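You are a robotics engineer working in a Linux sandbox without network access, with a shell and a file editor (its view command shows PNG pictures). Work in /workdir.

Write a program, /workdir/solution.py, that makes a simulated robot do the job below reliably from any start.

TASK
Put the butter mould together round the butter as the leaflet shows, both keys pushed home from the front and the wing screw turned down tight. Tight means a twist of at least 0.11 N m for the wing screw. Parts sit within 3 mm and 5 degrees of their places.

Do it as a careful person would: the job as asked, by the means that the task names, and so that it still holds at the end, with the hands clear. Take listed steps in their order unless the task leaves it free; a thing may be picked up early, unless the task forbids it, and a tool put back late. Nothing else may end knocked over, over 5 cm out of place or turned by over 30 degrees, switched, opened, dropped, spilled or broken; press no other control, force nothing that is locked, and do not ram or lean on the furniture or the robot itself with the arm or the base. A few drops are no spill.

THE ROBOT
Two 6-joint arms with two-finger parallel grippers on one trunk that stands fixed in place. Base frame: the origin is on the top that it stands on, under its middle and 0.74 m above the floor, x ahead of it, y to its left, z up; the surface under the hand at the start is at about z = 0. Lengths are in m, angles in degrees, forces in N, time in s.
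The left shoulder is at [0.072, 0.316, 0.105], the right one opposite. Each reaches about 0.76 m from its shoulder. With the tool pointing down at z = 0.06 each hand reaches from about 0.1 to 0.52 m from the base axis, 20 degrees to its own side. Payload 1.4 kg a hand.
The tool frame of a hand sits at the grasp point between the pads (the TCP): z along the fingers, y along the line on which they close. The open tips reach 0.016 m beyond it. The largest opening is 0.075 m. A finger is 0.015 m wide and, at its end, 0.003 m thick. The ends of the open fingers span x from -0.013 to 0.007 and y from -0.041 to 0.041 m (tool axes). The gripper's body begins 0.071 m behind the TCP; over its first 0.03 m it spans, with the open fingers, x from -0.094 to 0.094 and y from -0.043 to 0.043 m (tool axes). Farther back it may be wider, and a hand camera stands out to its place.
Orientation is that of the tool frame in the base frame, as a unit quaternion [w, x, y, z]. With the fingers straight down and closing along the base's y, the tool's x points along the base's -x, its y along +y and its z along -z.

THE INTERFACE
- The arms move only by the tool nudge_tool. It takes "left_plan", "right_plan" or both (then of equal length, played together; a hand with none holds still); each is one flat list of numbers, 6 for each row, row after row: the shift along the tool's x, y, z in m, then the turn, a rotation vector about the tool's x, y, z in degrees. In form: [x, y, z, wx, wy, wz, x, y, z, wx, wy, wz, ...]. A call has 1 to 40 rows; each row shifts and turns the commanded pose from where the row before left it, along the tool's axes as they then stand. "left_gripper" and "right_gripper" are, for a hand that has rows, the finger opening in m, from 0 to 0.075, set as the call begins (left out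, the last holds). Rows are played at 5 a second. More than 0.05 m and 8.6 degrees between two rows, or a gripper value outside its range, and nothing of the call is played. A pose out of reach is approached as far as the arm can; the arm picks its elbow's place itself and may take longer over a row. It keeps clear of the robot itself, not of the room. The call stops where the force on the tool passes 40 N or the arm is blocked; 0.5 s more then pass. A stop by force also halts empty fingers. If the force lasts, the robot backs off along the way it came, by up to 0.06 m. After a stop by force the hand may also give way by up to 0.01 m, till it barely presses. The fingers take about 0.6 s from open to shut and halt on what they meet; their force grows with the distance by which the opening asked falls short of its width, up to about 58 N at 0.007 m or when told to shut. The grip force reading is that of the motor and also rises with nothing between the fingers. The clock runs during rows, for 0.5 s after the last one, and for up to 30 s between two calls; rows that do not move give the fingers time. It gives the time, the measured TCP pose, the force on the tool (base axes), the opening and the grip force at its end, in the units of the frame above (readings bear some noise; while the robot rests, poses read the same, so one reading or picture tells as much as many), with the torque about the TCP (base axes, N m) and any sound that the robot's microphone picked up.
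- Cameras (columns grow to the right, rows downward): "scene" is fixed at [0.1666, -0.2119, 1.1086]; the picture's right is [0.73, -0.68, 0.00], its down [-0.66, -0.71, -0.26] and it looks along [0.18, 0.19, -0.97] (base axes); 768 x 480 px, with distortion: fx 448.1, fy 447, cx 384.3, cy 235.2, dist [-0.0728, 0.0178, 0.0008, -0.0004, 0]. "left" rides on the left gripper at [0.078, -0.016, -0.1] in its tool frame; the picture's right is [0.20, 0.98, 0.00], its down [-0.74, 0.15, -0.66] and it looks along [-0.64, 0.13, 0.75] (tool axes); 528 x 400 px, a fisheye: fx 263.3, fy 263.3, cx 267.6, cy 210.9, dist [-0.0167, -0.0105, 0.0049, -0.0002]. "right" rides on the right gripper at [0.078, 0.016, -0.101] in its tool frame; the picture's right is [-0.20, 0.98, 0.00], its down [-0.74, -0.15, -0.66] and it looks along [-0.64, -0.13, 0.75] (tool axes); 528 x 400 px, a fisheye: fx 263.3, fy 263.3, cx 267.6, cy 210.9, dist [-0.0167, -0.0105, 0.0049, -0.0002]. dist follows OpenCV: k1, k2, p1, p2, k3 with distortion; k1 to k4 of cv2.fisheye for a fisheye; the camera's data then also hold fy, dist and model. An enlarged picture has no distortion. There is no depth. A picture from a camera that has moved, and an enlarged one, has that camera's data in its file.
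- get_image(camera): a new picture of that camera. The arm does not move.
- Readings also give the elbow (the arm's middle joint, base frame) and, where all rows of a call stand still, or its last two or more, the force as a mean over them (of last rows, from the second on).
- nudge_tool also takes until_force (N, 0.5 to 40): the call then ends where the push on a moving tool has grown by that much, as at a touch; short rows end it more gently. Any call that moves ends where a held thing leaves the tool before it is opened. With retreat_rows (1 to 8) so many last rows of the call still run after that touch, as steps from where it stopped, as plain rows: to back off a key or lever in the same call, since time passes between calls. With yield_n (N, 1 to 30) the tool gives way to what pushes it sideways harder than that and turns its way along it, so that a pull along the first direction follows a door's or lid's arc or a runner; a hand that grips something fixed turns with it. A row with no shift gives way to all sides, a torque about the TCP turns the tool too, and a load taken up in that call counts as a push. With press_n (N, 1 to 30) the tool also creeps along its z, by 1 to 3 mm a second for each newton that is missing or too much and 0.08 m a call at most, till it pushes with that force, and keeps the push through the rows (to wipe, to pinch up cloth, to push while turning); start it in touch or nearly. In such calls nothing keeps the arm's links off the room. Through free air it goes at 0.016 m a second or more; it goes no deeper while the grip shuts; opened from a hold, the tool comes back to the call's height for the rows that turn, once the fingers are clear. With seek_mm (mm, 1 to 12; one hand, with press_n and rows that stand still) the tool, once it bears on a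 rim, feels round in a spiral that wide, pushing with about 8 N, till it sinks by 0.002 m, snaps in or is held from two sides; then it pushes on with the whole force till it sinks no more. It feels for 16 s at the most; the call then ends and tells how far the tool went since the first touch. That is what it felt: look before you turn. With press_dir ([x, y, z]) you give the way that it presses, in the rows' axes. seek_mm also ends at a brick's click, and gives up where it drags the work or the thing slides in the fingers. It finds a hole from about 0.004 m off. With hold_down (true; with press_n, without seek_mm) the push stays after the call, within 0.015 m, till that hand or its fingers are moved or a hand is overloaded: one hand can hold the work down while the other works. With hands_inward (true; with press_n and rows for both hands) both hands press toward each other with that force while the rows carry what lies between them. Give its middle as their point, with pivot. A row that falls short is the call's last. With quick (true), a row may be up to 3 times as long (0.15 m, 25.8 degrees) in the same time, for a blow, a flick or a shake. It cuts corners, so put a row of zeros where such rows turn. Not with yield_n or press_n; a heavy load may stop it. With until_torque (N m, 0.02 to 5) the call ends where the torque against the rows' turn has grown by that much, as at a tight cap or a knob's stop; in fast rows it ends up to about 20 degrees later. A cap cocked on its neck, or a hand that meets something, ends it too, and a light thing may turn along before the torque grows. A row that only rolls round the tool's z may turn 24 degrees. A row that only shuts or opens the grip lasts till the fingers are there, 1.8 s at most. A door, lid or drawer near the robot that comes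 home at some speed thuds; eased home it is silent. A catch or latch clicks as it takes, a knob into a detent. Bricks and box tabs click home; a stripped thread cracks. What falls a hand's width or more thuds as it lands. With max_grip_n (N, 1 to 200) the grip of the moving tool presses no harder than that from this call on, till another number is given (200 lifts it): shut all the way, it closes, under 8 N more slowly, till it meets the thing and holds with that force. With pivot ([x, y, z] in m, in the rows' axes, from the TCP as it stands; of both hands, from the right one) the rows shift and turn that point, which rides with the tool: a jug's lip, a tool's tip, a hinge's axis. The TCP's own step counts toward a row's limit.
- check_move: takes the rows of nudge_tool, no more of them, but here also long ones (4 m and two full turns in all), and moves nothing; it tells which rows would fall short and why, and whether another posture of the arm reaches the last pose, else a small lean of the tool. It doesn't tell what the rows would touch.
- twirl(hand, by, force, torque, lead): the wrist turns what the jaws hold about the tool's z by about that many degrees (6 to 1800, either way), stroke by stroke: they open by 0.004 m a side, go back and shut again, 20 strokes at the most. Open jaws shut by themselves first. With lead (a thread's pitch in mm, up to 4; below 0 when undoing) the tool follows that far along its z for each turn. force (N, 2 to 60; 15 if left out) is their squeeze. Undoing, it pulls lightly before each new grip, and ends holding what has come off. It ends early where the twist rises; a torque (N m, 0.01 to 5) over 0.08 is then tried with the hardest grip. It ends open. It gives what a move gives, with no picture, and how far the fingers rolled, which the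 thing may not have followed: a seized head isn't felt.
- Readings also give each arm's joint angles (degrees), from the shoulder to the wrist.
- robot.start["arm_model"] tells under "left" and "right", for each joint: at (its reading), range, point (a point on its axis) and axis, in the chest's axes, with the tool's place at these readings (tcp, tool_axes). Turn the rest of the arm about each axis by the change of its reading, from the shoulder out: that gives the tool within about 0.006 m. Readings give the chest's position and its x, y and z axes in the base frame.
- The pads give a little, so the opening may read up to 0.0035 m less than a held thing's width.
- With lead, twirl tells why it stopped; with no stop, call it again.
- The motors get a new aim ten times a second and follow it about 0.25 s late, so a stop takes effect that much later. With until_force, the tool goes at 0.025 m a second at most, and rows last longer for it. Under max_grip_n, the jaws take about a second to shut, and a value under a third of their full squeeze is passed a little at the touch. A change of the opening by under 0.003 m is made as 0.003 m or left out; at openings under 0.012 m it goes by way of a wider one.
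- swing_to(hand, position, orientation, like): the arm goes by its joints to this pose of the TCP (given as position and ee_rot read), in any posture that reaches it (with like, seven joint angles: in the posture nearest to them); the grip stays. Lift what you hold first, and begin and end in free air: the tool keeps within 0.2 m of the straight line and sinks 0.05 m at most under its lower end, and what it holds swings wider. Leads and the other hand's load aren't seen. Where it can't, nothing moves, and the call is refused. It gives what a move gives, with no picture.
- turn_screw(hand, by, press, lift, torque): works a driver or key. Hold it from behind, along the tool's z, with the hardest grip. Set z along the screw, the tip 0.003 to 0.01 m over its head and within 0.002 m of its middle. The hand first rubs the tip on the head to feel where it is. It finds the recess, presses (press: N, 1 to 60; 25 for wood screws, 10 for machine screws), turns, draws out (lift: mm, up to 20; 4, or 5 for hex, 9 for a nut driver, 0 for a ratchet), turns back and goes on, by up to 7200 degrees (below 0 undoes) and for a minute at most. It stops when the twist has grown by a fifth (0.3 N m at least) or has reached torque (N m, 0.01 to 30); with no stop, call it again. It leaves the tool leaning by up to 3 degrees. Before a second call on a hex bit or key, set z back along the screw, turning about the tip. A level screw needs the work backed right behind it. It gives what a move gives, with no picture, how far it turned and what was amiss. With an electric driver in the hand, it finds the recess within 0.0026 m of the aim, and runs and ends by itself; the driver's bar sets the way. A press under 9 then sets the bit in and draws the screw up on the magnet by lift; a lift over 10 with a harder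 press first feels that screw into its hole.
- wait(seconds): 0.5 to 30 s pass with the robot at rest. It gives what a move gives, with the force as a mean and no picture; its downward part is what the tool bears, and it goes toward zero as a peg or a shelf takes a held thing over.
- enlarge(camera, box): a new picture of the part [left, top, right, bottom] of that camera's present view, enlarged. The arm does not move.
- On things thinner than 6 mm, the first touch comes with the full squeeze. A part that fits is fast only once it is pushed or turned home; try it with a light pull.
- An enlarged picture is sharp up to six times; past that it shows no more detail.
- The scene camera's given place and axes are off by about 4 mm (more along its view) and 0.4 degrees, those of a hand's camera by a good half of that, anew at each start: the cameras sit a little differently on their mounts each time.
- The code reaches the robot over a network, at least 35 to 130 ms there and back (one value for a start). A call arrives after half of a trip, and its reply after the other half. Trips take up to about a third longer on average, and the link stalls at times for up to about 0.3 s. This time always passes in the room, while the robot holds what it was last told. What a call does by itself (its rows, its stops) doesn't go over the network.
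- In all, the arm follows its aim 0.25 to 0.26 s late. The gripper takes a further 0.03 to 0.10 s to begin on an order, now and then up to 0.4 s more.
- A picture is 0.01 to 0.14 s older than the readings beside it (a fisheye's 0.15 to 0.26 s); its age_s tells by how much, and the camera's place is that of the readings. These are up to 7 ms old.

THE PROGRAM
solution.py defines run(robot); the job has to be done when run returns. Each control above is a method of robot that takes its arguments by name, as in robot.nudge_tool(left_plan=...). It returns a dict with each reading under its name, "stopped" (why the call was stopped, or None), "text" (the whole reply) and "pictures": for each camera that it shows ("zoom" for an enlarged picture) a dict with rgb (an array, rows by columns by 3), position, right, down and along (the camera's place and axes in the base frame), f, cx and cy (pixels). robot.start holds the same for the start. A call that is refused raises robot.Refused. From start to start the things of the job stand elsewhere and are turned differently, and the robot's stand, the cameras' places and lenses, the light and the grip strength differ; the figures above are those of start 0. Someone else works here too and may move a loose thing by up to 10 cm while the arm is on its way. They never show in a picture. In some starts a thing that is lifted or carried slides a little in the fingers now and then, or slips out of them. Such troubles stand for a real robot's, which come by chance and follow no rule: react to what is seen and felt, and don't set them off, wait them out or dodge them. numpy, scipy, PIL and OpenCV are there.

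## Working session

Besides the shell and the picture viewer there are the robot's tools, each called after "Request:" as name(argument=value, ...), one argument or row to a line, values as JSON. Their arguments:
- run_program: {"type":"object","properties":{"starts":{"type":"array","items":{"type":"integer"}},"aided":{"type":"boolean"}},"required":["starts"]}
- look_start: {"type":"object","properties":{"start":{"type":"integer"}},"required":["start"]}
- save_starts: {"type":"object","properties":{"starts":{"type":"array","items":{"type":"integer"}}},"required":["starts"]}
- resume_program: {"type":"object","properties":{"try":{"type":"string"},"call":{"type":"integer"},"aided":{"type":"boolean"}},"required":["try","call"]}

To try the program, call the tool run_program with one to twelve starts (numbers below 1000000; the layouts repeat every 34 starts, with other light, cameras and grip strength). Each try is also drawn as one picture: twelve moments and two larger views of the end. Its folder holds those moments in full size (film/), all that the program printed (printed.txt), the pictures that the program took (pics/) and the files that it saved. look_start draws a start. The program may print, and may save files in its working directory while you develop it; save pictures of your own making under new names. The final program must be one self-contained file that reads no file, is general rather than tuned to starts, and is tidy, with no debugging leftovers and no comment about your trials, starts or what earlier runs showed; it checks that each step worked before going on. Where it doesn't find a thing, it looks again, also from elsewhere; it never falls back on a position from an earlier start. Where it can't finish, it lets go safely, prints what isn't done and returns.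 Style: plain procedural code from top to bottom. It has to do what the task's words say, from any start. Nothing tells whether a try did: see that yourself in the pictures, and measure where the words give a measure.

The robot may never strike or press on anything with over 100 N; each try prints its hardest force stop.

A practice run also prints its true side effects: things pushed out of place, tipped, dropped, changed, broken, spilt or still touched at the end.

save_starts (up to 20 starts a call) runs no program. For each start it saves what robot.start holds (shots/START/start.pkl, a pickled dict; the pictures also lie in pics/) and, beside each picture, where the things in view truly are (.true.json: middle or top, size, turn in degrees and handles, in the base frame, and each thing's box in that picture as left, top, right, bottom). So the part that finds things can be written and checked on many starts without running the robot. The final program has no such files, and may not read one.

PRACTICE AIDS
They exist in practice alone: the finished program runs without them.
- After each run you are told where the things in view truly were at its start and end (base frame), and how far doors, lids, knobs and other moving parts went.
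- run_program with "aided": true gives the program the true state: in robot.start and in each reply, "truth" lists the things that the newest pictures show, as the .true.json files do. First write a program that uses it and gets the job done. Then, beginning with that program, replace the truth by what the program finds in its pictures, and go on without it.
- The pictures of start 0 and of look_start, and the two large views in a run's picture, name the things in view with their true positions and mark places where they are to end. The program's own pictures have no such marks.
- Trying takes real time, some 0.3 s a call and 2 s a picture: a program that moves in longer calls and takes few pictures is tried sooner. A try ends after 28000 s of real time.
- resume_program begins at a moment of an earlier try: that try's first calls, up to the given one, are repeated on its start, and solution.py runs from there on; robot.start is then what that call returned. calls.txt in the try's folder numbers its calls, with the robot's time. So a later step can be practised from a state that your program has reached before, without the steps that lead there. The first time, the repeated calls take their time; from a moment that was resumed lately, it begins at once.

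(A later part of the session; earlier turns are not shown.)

```bash
cd /workdir; cat s/f_arm.py; python3 w/calls.py 061_start59 128 145
```

```text
# ---------------------------------------------------------------- moving an arm

ROBOT = {}
ARMS = {hand: dict(offset=np.zeros(6), usual=np.zeros(6), sag=np.zeros(6), pull=np.zeros(6), load=None, barred=[], tried=[]) for hand in SIDE}
THINGS = []
FRICTION = np.array([0.25, 0.7, 0.6, 0.6, 0.45, 0.45]) * DEG
PARKED = np.array([25, -30, 10, 80, 0, 0]) * DEG
UP = np.array([0, 0, 1.0])


class Trouble(Exception):
    """A step did not go as meant; the caller looks again and tries anew."""


def own_side(hand, q):
    return q * (SIDE[hand], 1, 1, 1, SIDE[hand], SIDE[hand])


PARKED_WALLS = {hand: arm_walls(hand, own_side(hand, PARKED)) - (0, 0, 0, 0.01) for hand in SIDE}


def tool_as_read(reply, hand):
    w, x, y, z = reply[hand + '_ee_rot']
    T = shift(*reply[hand + '_position'])
    T[:3, :3] = Rotation.from_quat([x, y, z, w]).as_matrix()
    return T


def camera_as_read(picture):
    T = shift(*picture['position'])
    T[:3, :3] = Rotation.from_matrix(np.c_[picture['right'], picture['down'], picture['along']]).as_matrix()
    return T


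def take_readings(reply):
    for hand, arm in ARMS.items():
        arm.update(q=joints_for(hand, tool_as_read(reply, hand)) + arm['offset'], force=np.array(reply[hand + '_wrist_force']), gap=reply[hand + '_finger_gap'])
    return reply


def begin(robot):
    ROBOT['robot'] = robot
    take_readings(robot.start)
    for hand, arm in ARMS.items():
        T = tool_as_read(robot.start, hand)
        mount = inv(T) @ camera_as_read(robot.start['pictures'][hand])
        arm.update(command=T, aim=arm['q'], given_mount=mount, mount=mount)


def tool(hand):
    return forward(hand, ARMS[hand]['q'])


def room(hand, q):
    """How far a posture is from a stretched arm, from postures that the robot refused, and from the ends of the joints' ranges as read."""
    spare = np.fmin(leeway(q - ARMS[hand]['offset']), (q[..., 2] + 60 * DEG) / 3)
    for barred in ARMS[hand]['barred']:
        spare = np.fmin(spare, np.abs(q - barred).max(-1) - 8 * DEG)
    return spare


def set_offset(hand, offset):
    """Sets by how much the joints truly differ from their readings."""
    arm = ARMS[hand]
    arm.update(q=arm['q'] + offset - arm['offset'], aim=arm['aim'] + offset - arm['offset'], offset=offset)


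def command(hand, T):
    """Sets the commanded pose outright, since rows only change it and no reading tells it."""
    x, y, z, w = Rotation.from_matrix(T[:3, :3]).as_quat()
    try:
        reply = take_readings(ROBOT['robot'].swing_to(hand=hand, position=T[:3, 3].tolist(), orientation=[float(w), float(x), float(y), float(z)]))
        ARMS[hand]['command'] = tool_as_read(reply, hand) if reply['stopped'] else T
    except ROBOT['robot'].Refused:
        ARMS[hand]['command'] = T


def regain(hand):
    """After a stop, aims the arm at where it is."""
    arm = ARMS[hand]
    read = np.clip(arm['q'] - arm['offset'], LOW + 0.3 * DEG, HIGH - 0.3 * DEG)
    command(hand, forward(hand, read))
    arm.update(aim=read + arm['offset'], sag=np.zeros(6), pull=np.zeros(6))


def play(hand, path, opening=None, **options):
    """Sends the arm through these postures, a row each, leading every joint by its friction."""
    arm, rows = ARMS[hand], []
    for q in path:
        arm['pull'] = np.clip(arm['pull'] + (q - arm['aim']) / (0.1 * DEG), -1, 1)
        T = forward(hand, np.clip(q - arm['offset'] + arm['sag'] + arm['pull'] * FRICTION, LOW + 0.3 * DEG, HIGH - 0.3 * DEG))
        step = step_of(inv(arm['command']) @ T)
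        for left in range(int(max(norm(step[:3]) / 0.049, norm(step[3:]) / (8.5 * DEG))) + 1, 0, -1):
            step = step_of(inv(arm['command']) @ T) / left
            arm['command'] = arm['command'] @ shift(*step[:3]) @ screw_motion(np.r_[0, 0, 0, step[3:]])
            rows.append(np.r_[step[:3], step[3:] / DEG])
        arm['aim'] = q
    if opening is not None:
        options[hand + '_gripper'] = float(opening)
    for first in range(0, len(rows), 40):
        reply = take_readings(ROBOT['robot'].nudge_tool(**{hand + '_plan': np.ravel(rows[first:first + 40]).tolist()}, **options))
        fault = reply['stopped'] or next((key for key in reply if 'out of reach' in key), None)
        if fault:
            arm['barred'] += [q for q in (arm['q'], arm['aim']) if not reply['stopped'] and np.abs(q - arm['q']).max() < 25 * DEG]
            regain(hand)
            raise Trouble(f'the {hand} arm stopped: {fault}')
    return reply


def paced(hand, postures, speed=0.2):
    """Rows along the joint path through these postures, at about this speed of the tool (m/s)."""
    dense = np.vstack([np.linspace(a, b, 20, endpoint=False) for a, b in zip(postures, postures[1:])] + [postures[-1]])
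    T = forward(hand, dense)
    steps = inv(T[:-1]) @ T[1:]
    length = np.r_[0, np.cumsum(np.maximum(norm(steps[:, :3, 3]), 0.33 * Rotation.from_matrix(steps[:, :3, :3]).magnitude()) + 1e-9)]
    at = np.linspace(0, length[-1], int(length[-1] / (0.2 * speed)) + 2)[1:]
    return list(np.array([np.interp(at, length, joint) for joint in dense.T]).T)


def leaning(hand, T, angles):
    """Each pose, with the tool's tip leaning away from the shoulder by each of these angles."""
    at = T[..., None, :3, 3]
    about = shift(*np.moveaxis(at, -1, 0)) @ turn('z', np.arctan2(at[..., 1] - ROOT[hand][1], at[..., 0] - ROOT[hand][0]))
    return about @ turn('y', -angles) @ inv(about) @ T[..., None, :, :]


def upright_enough(hand, T):
    """The postures for these poses, with the tool leaning outward, else inward, where the wrist cannot bend or the arm cannot reach."""
    q = joints_for(hand, leaning(hand, T, np.r_[np.arange(0, 50, 0.5), np.arange(0, -30, -0.5)] * DEG))
    fine = (np.abs(q[..., 3] - ARMS[hand]['offset'][3]) < HIGH[3] - 1.2 * DEG) & (q[..., 2] > -62 * DEG)
    if not fine.any(-1).all():
        raise Trouble(f'a pose is beyond the {hand} arm')
    return np.take_along_axis(q, fine.argmax(-1)[..., None, None], -2)[..., 0, :]


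def slide(hand, goal, speed=0.04):
    """Takes the tool to a pose on the straight way."""
    T = forward(hand, ARMS[hand]['aim'])
    way = step_of(inv(T) @ goal)
    poses = np.array([T @ shift(*way[:3] * share) @ screw_motion(np.r_[0, 0, 0, way[3:] * share]) for share in np.linspace(0, 1, 7)])
    postures = upright_enough(hand, poses)
    if np.abs(np.diff(postures, axis=0)).max() > 20 * DEG or leeway(postures - ARMS[hand]['offset']).min() < -8 * DEG:
        raise Trouble(f'the {hand} arm cannot go straight there')
    play(hand, paced(hand, postures, speed))


def move_by(hand, shifts, speed=0.06):
    slide(hand, shift(*shifts) @ forward(hand, ARMS[hand]['aim']), speed)


def lift_clear(hand, height):
    """Takes the tool this far up, or as far out of the way as the arm allows."""
    T = tool(hand)
    outward = unit((T[:3, 3] - ROOT[hand]) * (1, 1, 0))
    for way in (height * way_out(T), 0.06 * way_out(T), -0.05 * T[:3, 2], 0.05 * UP + 0.05 * outward, 0.05 * UP - 0.05 * outward):
        try:
            return move_by(hand, way, 0.08)
        except Trouble:
            pass


def easing(hand, q, away):
    """The last rows into a posture: every joint comes the same way each time, so it stops alike each time."""
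    T = forward(hand, q)
    twists = joint_twists(hand, q)
    sideways = np.sign((twists[:3] - skew(T[:3, 3]) @ twists[3:]).T @ away + 1e-3)
    rates = np.nan_to_num(joints_for(hand, shift(*unit(away) * 0.004) @ T) - q) / DEG
    back = np.where(np.abs(rates) > 0.15, np.sign(rates), sideways) * (0.6, 1, 1, 1, 0.7, 0.7)
    return [q + back * share * DEG for share in (1, 1, 0.65, 0.35, 0.15, 0.05, 0)]


def arrive(hand, q, away, way=(), opening=None):
    """Goes along the way and eases into the posture."""
    last = easing(hand, q, np.array(away, float))
    play(hand, paced(hand, [ARMS[hand]['aim'], *way, last[0]]) + last[1:], opening)


def trim(hand, most=2 * DEG):
    """What the joints now fall short of their aim is made up from the next move on."""
    arm = ARMS[hand]
    arm['sag'] = np.clip(arm['sag'] + 0.6 * (arm['aim'] - arm['q']), -most, most)


def set_fingers(hand, opening):
    play(hand, [ARMS[hand]['aim']], opening)


def balls_of(hand, gap=None):
    arm = ARMS[hand]
    balls = gripper_balls(hand, arm['gap'] if gap is None else gap)
    return np.vstack([balls, load_balls(arm['load']['kind'], arm['held'])]) if arm['load'] else balls


def standing(*but):
    """The things that are in no hand, without these."""
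    skipped = [id(thing) for thing in but] + [id(arm['load']) for arm in ARMS.values()]
    return [thing for thing in THINGS if id(thing) not in skipped]


def surroundings(hand):
    return np.concatenate([obstacles(standing()), PARKED_WALLS[OTHER[hand]]])


def route(hand, goal, gap=None):
    """Postures between the present one and the goal that keep the arm and its load clear."""
    start, balls, rng = ARMS[hand]['aim'], balls_of(hand, gap), np.random.default_rng(1)
    walls = np.concatenate([obstacles(standing()), arm_walls(OTHER[hand], ARMS[OTHER[hand]]['q'])])
    ends = np.array([start, goal])
    at_ends, places = clearance(hand, ends, balls, walls), forward(hand, ends)[:, :3, 3]
    for margin, count, lift in ((0.03, 240, 40), (0.012, 240, 40), (0.006, 400, 20)):
        lifts = np.array([0, -0.6, -1, 0.3, 0, 0]) * rng.uniform(0, lift * DEG, (count, 2, 1))
        scatter = rng.normal(size=(count, 2, 6)) * np.linspace(0, 25 * DEG, count)[:, None, None] * (0.6, 0.8, 0.8, 1, 1, 1)
        vias = np.clip(ends + lifts + scatter, LOW + 6 * DEG, HIGH - 4 * DEG)
        for way in [ends] + sorted((np.vstack([start, via, goal]) for via in vias), key=lambda way: np.abs(np.diff(way, axis=0)).max(1).sum()):
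            q = np.array(paced(hand, way, 0.07))
            frames = links(hand, q)
            need = np.minimum(margin, (at_ends - 2 * MM + 6 * margin * norm(frames[6][:, None, :3, 3] - places)).min(1))
            if norm(frames[4][:, :2, 3] - ROOT[hand][:2]).min() > 0.07 and all(np.all(clearance(hand, q[k::3], balls, walls) > need[k::3]) for k in range(min(3, len(q)))):
                return list(way[1:-1])
    ARMS[hand]['barred'].append(goal)
    raise Trouble(f'no clear way for the {hand} arm')


def travel(hand, q, away=None, opening=None):
    """Takes the arm to a posture by a clear way; with away, it eases in from that side."""
    set_offset(hand, ARMS[hand]['usual'])
    command(hand, ARMS[hand]['command'])
    way = route(hand, q, None if opening is None else max(opening, ARMS[hand]['gap']))
    ARMS[hand]['sag'] = np.zeros(6)
    if away is None:
        play(hand, paced(hand, [ARMS[hand]['aim'], *way, q]), opening)
    else:
        arrive(hand, q, away, way, opening)


def park(hand):
    if np.abs(ARMS[hand]['aim'] - own_side(hand, PARKED)).max() > 10 * DEG:
        travel(hand, own_side(hand, PARKED))
128 nudge l 17 g 0.07200000000000001 None t 191.4 p [397.  -8. 103.] gap 0.072 gf 0.1 F [4.9, -5.0, 2.6] 
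129 get_image 
130 enlarge 
131 nudge l 8 g None None t 194.2 p [398.  -8.  58.] gap 0.072 gf 0.0 F [3.6, -3.4, 1.6] 
132 get_image 
133 enlarge 
134 nudge l 5 g None None t 196.2 p [397.  -8.  34.] gap 0.072 gf 0.1 F [1.2, -3.2, 0.5] 
135 nudge l 1 g 0.0 4 t 199.5 p [396.  -9.  31.] gap 0.0454 gf 14.0 F [5.0, -5.9, 1.5] 
136 nudge l 3 g None None t 201.2 p [396.  -8.  39.] gap 0.0428 gf 7.8 F [2.7, -1.8, -0.1] 
137 nudge l 4 g None None t 202.6 p [395.  -6.  57.] gap 0.0428 gf 7.9 F [-7.9, 7.8, -3.3] 
138 nudge l 3 g None None t 203.8 p [397.  -8.  86.] gap 0.0428 gf 7.7 F [1.9, -1.5, -3.9] 
139 get_image 
140 enlarge 
141 swing l 0 g None None t 205.0 p [396.  -8.  87.] gap 0.0428 gf 7.7 F [2.9, -2.3, -2.2] 
142 nudge l 17 g None None t 209.0 p [227. 150. 198.] gap 0.0428 gf 7.8 F [3.6, -1.1, 1.4] 
143 get_image 
144 enlarge 
145 swing l 0 g None None t 210.2 p [227. 149. 198.] gap 0.0428 gf 7.2 F [2.7, 0.1, 0.6] 
```

```bash
cd /workdir; sed -n 1,200p s/j_moves.py; sed -n 100,180p s/e_clear.py
```

```text
# ---------------------------------------------------------------- picking up and putting down

def shut(hand, width, force=FIRM):
    """Shuts the fingers on something this wide."""
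    for _ in range(4):
        before = ARMS[hand]['gap']
        play(hand, [ARMS[hand]['aim']], 0, max_grip_n=force)
        if ARMS[hand]['gap'] < width + 0.001 or before - ARMS[hand]['gap'] < 0.0005:
            break
    if not width - (0.005 if force == FIRM else 0.007) < ARMS[hand]['gap'] < width + 0.005:
        raise Trouble(f"the {hand} fingers shut to {ARMS[hand]['gap'] / MM:.0f} mm on a thing of {width / MM:.0f} mm")


def first_station(hand, T, above, away):
    """The posture of the first look: 5 cm farther from this pose than the second, or less where the arm lacks the room."""
    for extra in (0.05, 0.025):
        try:
            q = upright_enough(hand, shift(*(above + extra) * away) @ T)
        except Trouble:
            continue
        if room(hand, q) > 0 and clearance(hand, q - ARMS[hand]['offset'], balls_of(hand), FIXTURES) > 0.008:
            return q
    return upright_enough(hand, shift(*above * away) @ T)


def approach(hand, thing, grip, opening, above, loose=0.0, away=UP):
    """Brings the open fingers round a thing from that side, looking at it on the way."""
    if ARMS[OTHER[hand]]['load'] is not thing:
        park(OTHER[hand])
    ARMS[hand]['tried'].append(joints_for(hand, thing['pose'] @ grip))
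    travel(hand, first_station(hand, thing['pose'] @ grip, above, away), away, opening)
    view = look(hand, thing, True, loose, 'on' in thing)[0]
    check_sight(thing, 0.5)
    check_neighbours(view, thing.get('on', thing))
    trim(hand)
    for _ in range(4):
        arrive(hand, upright_enough(hand, shift(*above * away) @ thing['pose'] @ grip), away)
        view = look(hand, thing, False, loose / 3)[0]
        check_sight(thing, 0.5)
        check_neighbours(view, thing.get('on', thing))
        trim(hand)
        if norm((tool(hand) - thing['pose'] @ grip)[:3, 3] - above * away) < 1.3 * MM:
            break
    slide(hand, thing['pose'] @ grip, 0.03)


def draw_back(hand):
    """Draws a held key out of its tenon, if it is in one; it is kept down on the bar, since a raised key binds."""
    key = ARMS[hand]['load']
    if key and key['kind'] == 'key' and 0.125 < key['pose'][2, 3] < 0.14:
        move_by(hand, -0.003 * UP, 0.02)
        move_by(hand, -0.045 * unit(key['pose'][:3, 1] * (1, 1, 0)), 0.02)


def grasp(hand, part, grip, kind, away, loose):
    """Comes at the part from that side and shuts the fingers on it; a leaning grip turns it square to the pads."""
    offsets = apply(part['pose'], SHAPES[part['kind']]['points']) - (part['pose'] @ grip)[:3, 3]
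    approach(hand, part, grip, kind['opening'], (offsets @ away)[norm(np.cross(offsets, away)) < 0.045].max() + 0.023, loose, away)
    shut(hand, kind['width'], kind['force'])
    held = inv(squared(grip))
    ARMS[hand].update(load=part, held=held, seat=held, grip=kind, tried=ARMS[hand]['tried'][:-1])
    part.update(match=1.0, doubts=0, confirmed=False)


def draw_out(hand, goal):
    """Draws the load out of a seat, to this pose of the tool; leaves it there if it is stuck fast."""
    part, seat = ARMS[hand]['load'], tool(hand)
    slide(hand, goal, 0.03)
    lag = (goal - tool(hand))[:3, 3]
    if norm(lag) > 0.012 and ARMS[hand]['force'] @ unit(lag) < -11:
        slide(hand, seat, 0.03)
        let_go(hand)
        part['lost'] = True
        raise Trouble(f"the {part['kind']} is stuck")


def home_of(part):
    """As a list of one or none: the carrier that the part stands on, and its place there."""
    return [(part['on'], inv(part['on']['pose']) @ part['pose'])] if 'on' in part else []


def pick(hand, part, grip, spare=None):
    loose = 1.5 * ('on' in part or part['kind'] == 'butter' or part['pose'][2, 2] < 0.99)
    grasp(hand, part, grip, spare or PARTS[part['kind']], way_out(part['pose'] @ grip), loose)
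    part['homes'] = home_of(part)
    carrier, own_up = part.pop('on', None), (tool(hand) @ ARMS[hand]['held'])[:3, 2]
    draw_back(hand)
    if ARMS[hand]['grip']['force'] == GENTLE:
        move_by(hand, 0.005 * UP, 0.012)  # a light grip settles anew as it takes the weight
    draw_out(hand, shift(*0.02 * (own_up if carrier and own_up[2] > 0.95 else UP)) @ forward(hand, ARMS[hand]['aim']))
    move_by(hand, (0.075 if carrier else 0.04) * UP, 0.08)
    glance(hand)
    check_load(hand)


def load_to(hand, pose):
    """The pose of the tool that puts its load at this pose."""
    return pose @ inv(ARMS[hand]['held'])


def let_go(hand):
    """Opens the fingers as far as there is room and takes them off the part, which counts as lost till they are clear of it."""
    arm = ARMS[hand]
    part, openings = arm['load'], np.linspace(arm['grip']['opening'], arm['grip']['width'] + 0.008, 5)
    fingers = np.array([gripper_balls(hand, opening) for opening in openings])
    spare = (distance(obstacles(standing()), apply(tool(hand), fingers[..., :3])) - fingers[..., 3]).min(1)
    part.update(pose=tool(hand) @ arm['held'], squeezed=1, lost=True)
    arm['load'] = None
    set_fingers(hand, openings[np.argmax(spare > min(0.005, spare[-1] - 0.0005))])
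    move_by(hand, 0.02 * UP, 0.03)
    lift_clear(hand, 0.04)
    part['lost'] = False


def set_down(hand, pose, rise=0.0):
    """Sets the load down at a free spot, letting go this much above it."""
    part = ARMS[hand]['load']
    under = [thing for thing in standing() if distance(WALLS[thing['kind']] @ inv(thing['pose']), pose[:3, 3] - 2 * MM * UP) < 0]
    park(OTHER[hand])
    travel(hand, upright_enough(hand, load_to(hand, shift(z=rise + 0.035) @ pose)), UP)
    if under:
        root = group_of(under[0])[0]
        relative = inv(root['pose']) @ pose
        look(hand, root, True)
        check_sight(root)
        pose = root['pose'] @ relative
    else:
        check_neighbours(glance(hand)[0])
    trim(hand)
    arrive(hand, upright_enough(hand, load_to(hand, shift(z=rise + 0.012) @ pose)), UP)
    slide(hand, load_to(hand, shift(z=rise - (0.002 if under else 0.004)) @ pose), 0.015)
    let_go(hand)
    part['pose'] = pose
    if under and root['kind'] == 'base':
        part['on'] = root


def back_off(hand, opening):
    set_fingers(hand, min(opening, 0.075))
    move_by(hand, -0.07 * tool(hand)[:3, 2])


def hand_over(giver, onward):
    """Passes a part that was taken with a spare grip to the other hand, which takes it the right way round."""
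    arm, taker, part = ARMS[giver], OTHER[giver], ARMS[giver]['load']
    _, pose, grip = choose_meeting(giver, part['kind'], inv(arm['held']), arm['grip']['width'], onward)
    if grip is None:
        part['doubts'] = 2
        raise Trouble(f"the {taker} hand cannot take over the {part['kind']}")
    park(taker)
    travel(giver, joints_for(giver, load_to(giver, pose)), UP)
    glance(giver)
    check_load(giver)
    try:
        grasp(taker, part, grip, PARTS[part['kind']], -(part['pose'] @ grip)[:3, 2], 4.0)
    except Trouble:
        part.update(lost=False, doubts=2)
        back_off(taker, PARTS[part['kind']]['opening'])
        raise
    arm['load'], part['homes'] = None, []
    back_off(giver, arm['grip']['width'] + 0.012)
    park(giver)
    glance(taker)
    check_load(taker)


def empty_hands():
    """Sets down whatever a hand holds."""
    for hand, arm in ARMS.items():
        if arm['load']:
            set_down(hand, *spot_for_load(hand))


def push(part):
    """Slides a part that no hand can take to where one can."""
    choice = choose_push(part)
    if not choice:
        part['berth'] = 12
        of_kind('base')[0].pop('site', None)
        raise Trouble(f"no hand can reach the {part['kind']}")
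    hand, T, bear, way = choice
    approach(hand, part, inv(part['pose']) @ T, 0, 0.045, 1.5 * ('on' in part), way_out(T))
    move_by(hand, -bear * UP, 0.02)
    move_by(hand, way, 0.03)
    move_by(hand, 0.06 * way_out(T) - 0.01 * unit(way))
    part.update(homes=home_of(part), pose=shift(*way - 0.012 * unit(way)) @ part['pose'], lost=True)
    find_lost()


def relay(part, onward, keep_out=()):
    """Brings a part to a spot, or into a hand, from which it gets to its place more easily."""
    if takeable(part, part['pose']) > 0 or part['kind'] == 'butter':
        hand, grip, pose = choose_relay(part, onward, keep_out)
        pick(hand, part, grip)
        return set_down(hand, pose)
    choice = choose_spare(part, onward)
    if not choice:
        return push(part)
def squared(grips):
    """The grips as they are once the pads have turned the part square to themselves."""
    up = grips[..., 2, :3]
    lean, tilt = np.arcsin(up[..., 1] * (np.abs(up[..., 1]) < 0.5)), turn('y', np.arctan2(-up[..., 0], -up[..., 2]))
    return grips @ tilt @ turn('x', lean) @ np.swapaxes(tilt, -1, -2)


def part_type(width, opening, force, *ranked):
    """The fingers open to opening and shut with this force.

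    Grips come with a cost; those that cost 1 or more only serve to bring a part within better reach. Final ones are cheaper and do not lean."""
    grips, costs = np.concatenate([grips for _, grips in ranked]), np.concatenate([np.full(len(grips), cost) for cost, grips in ranked])
    awkward = costs + 0.8 * np.arccos(np.clip(-grips[:, 2, 2], -1, 1))
    final = (costs < 1) & (np.abs(grips[:, 2, 1]) < 0.01)
    return dict(width=width * MM, opening=opening * MM, force=force, grips=grips, direct=costs < 1, final=final, awkward=awkward)


FIRM, GENTLE = 200, 4
TILTS, FEW_TILTS = (0, 8, -8, 16, -16, 25, -25, 35, -35), (0, -18, -35)
PARTS = {
    'pattern': part_type(52, 75, FIRM, (0, grips_at([(0, 18)], TILTS)), (0.35, grips_at([(35, 20)], (15, 17))), (1, grips_at([(0, 20)], FEW_TILTS, leans=(5, -5)))),
    'butter': part_type(50, 72, GENTLE, (0, grips_at([(0, 23)], TILTS)), (0.15, grips_at([(0, 28)], TILTS)), (0.3, grips_at([(9, 32), (13, 31)], (0, -3))),
                        (1, grips_at([(0, 28)], FEW_TILTS, leans=(7, -7)))),
    'side': part_type(10, 28, FIRM, (0, grips_at([(68, 56)], TILTS)), (0.9, grips_at([(0, 68), (12, 68)], TILTS)),
                      (0.99, grips_at([(68, 56), (0, 68)], TILTS, leans=(5, -5, 9, -9)))),
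    'end': part_type(10, 28, FIRM, (0, grips_at([(0, 51)], TILTS)), (0.1, grips_at([(10, 51)], TILTS)), (0.5, grips_at([(0, 58), (10, 58)], TILTS)),
                     (0.99, grips_at([(0, 51), (10, 58)], TILTS, leans=(5, -5, 9, -9)))),
    'press': part_type(25.8, 46, FIRM, (0, grips_at([(0, 29)], TILTS, range(0, 360, 45))), (0.3, grips_at([(0, 33)], TILTS, range(0, 360, 45)))),
    'bar': part_type(54, 75, FIRM, (0, grips_at([(0, 18)], TILTS)), (1, grips_at([(0, 22)], FEW_TILTS, leans=(7, -7))),
                     (1, grips_at([(45, 18), (-45, 18)], FEW_TILTS)), (1.3, grips_at([(80, 18), (-80, 18)], FEW_TILTS))),
    'key': part_type(14, 36, FIRM, (0, shift(y=-0.025) @ grips_at([(0, 19.5)], (-27, -33, -38), (-90,))), (0, shift(y=-0.018) @ grips_at([(0, 19)], (0, 15, -15, -30), (90, -90))),
                     (1, shift(y=-0.018) @ grips_at([(0, 22)], FEW_TILTS, (90, -90), (12, -12)))),
    'screw': part_type(50, 72, FIRM, (0, grips_at([(0, 36)], TILTS, (90, -90))),
                       (0, shift(z=0.042) @ grips_at([(0, 0)], (72, -72, 82, -82, 93, -93, 105, -105), (90, -90)) @ shift(z=-0.01))),
}


def grips_round(width, across, xs, ys, zs):
    """Grips from all sides, shallow and deep, round each of these points of a part; they close along one of its axes."""
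    x, y, z, roll, flip, depth = grid(xs, ys, zs, np.arange(0, 360, 15) * DEG, (0, np.pi), (3.5, 10))
    axis = dict(x=turn('z', np.pi / 2), y=np.eye(4), z=turn('x', np.pi / 2))[across]
    grips = shift(x * MM, y * MM, z * MM) @ axis @ turn('y', roll) @ turn('z', flip) @ shift(z=(depth - 16) * MM)
    return dict(width=width * MM, opening=min(width + 20, 75) * MM, force=FIRM, grips=grips, awkward=0.5 * (depth < 5))


SPARE_GRIPS = {  # for a part that has fallen; the other hand then takes it over
    'pattern': (grips_round(52, 'y', (-36, 36), [0], [6]), grips_round(12, 'z', (-38, 38), (-16, 16), [6])),
    'butter': (),
    'side': (grips_round(64, 'z', (-35, 0, 35), [0], [32]), grips_round(10, 'y', (-67, -35, 35, 67), [0], (9, 30, 55))),
    'end': (grips_round(56, 'z', (-45, -17, 17, 45), [0], [28]), grips_round(10, 'y', (-45, 0, 45), [0], (9, 46))),
    'press': (grips_round(52, 'y', (-35, 35), [0], [5]), grips_round(10, 'z', (-38, 38), (-16, 16), [5])),
    'bar': (grips_round(54, 'y', (-60, 60), [0], [8]), grips_round(16, 'z', (-60, 60), (-17, 17), [8])),
    'key': (grips_round(6.9, 'x', [0], (9, 14), [4.5]), grips_round(9, 'z', [0], (9, 14), [4.5])),
    'screw': (grips_round(15.2, 'x', [0], [0], [9]), grips_round(15.2, 'y', [0], [0], [9])),
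}


def step(name, kind, place, hover, near, let_go, within, beside=0, bear=0):
    """A part's place on the base, with two stations on the way there and the least and most height at which it is let go (mm).

    Within tells for these two heights how far off the part may be seen if it has not caught on the way. A part that hides its
    place is aimed from beside it; one that slides in level bears down on its way."""
    turns = {'key': [0], 'screw': range(0, 360, 30)}.get(kind, [0, 180])
    return dict(name=name, kind=kind, places=flat(place[0] * MM, place[1] * MM, (place[3] + np.array(turns)) * DEG) @ shift(z=place[2] * MM),
                hover=np.array(hover) * MM, near=np.array(near) * MM, let_go=np.array(let_go) * MM, within=np.array(within) * MM,
                beside=beside * MM, bear=bear * MM)


STEPS = (
    step('pattern block', 'pattern', (0, 0, 31.9, 0), (0, 0, 30), (0, 0, 10.5), (-1, 0), (3.2, 3.2)),
    step('butter', 'butter', (0, 0, 43.9, 0), (0, 0, 25), (0, 0, 4), (-1.5, -1.5), (3, 3)),
    step('back side', 'side', (0, 32.03, 23.3, 0), (0, 10, 66), (0, 0, 12), (1, 4.5), (4.8, 6.5)),
    step('front side', 'side', (0, -32.03, 23.3, 0), (0, -10, 66), (0, 0, 12), (1, 4.5), (4.8, 6.5)),
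    step('first end board', 'end', (55.05, 0, 31.9, 90), (0, 0, 72), (0, 0, 59), (3, 16), (8, 21)),
    step('second end board', 'end', (-55.05, 0, 31.9, 90), (0, 0, 72), (0, 0, 59), (3, 16), (8, 21)),
    step('pressing block', 'press', (0, 0, 75.9, 0), (0, 0, 32), (0, 0, 16), (0, 3), (4, 7)),
    step('bridge bar', 'bar', (0, 0, 115.9, 0), (0, 0, 62), (0, 0, 47), (-1, 2), (5, 7), beside=45),
    step('first key', 'key', (100, -0.45, 131.9, 0), (0, -56, 18), (0, -45, 3), (-7, -7), (16, 16), bear=4),
    step('second key', 'key', (-100, -0.45, 131.9, 0), (0, -56, 18), (0, -45, 3), (-7, -7), (16, 16), bear=4),
    step('wing screw', 'screw', (0, 0, 122.5, 0), (0, 0, 28), (0, 0, 13.5), (-2, -2), (3.2, 3.2)),
)
```

```bash
cd /workdir; ls runs | tail -30; grep -n -i "butter" runs/061_start59/trace.txt | head -30; ls runs/061_start59
```

```text
056_start84
056_start85
056_start86
056_start87
056_start88
056_start89
056_start90
056_start91
057_start84
058_start85
059_start84
060_start25
060_start26
060_start27
060_start28
060_start29
060_start30
060_start31
060_start32
060_start33
061_start101
061_start34
061_start35
061_start37
061_start58
061_start59
061_start63
061_start66
061_start67
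061_start97
4:  38 survey leaflet(706.0,-15.0,0.0,-87.0)0.00 base(428.7,194.9,0.0,-4.7)0.86 rack(324.4,457.9,0.0,-57.5)0.82 bar(172.4,123.5,0.0,88.2)0.91 butter(397.5,-16.0,5.0,-91.1)0.75 pattern(252.0,-80.8,0.0,-1.0)0.88 press(476.9,-178.2,0.0,97.6)0.80 end(255.8,414.2,5.0,-57.5)0.00 end(289.5,435.7,5.0,-57.5)0.00 side(323.3,457.2,5.0,-57.5)0.00 side(357.1,478.7,5.0,-57.5)0.00 screw(392.6,501.2,5.0,-57.5)0.89 slab(412.6,24.8,0.0,-93.9)0.93 key(398.8,-119.7,0.0,-49.4)0.84 key(279.4,-152.1,0.0,-87.6)0.85 [ 0.47 -0.29 -0.21  0.51 -0.1   0.03] [-0.12 -0.54 -0.35 -0.1  -0.56  3.48]
38: 126 STEP butter
39: 126 pick left butter (397.5,-16.0,5.0,-91.1) grip [-13.   0.  31.] tilt -3 lean 0  up [0. 0. 1.]
40: 130   look l butter m0.85/261 w0.80 shift [-1.4  1.  -0.8]
41: 133   look l butter m0.85/279 w0.81 shift [ 0.1 -0.6 -0.2]
44: 140 insert butter
53: 166   look l butter m0.64/262 w0.73 shift [ 1.6  1.2 -0.3] at (0.2,-1.6,43.9,-179.8)
calls.txt
falls.pkl
film
film.png
log.pkl
marks.pkl
pics
printed.txt
solution.py
states.pkl
trace.txt
```

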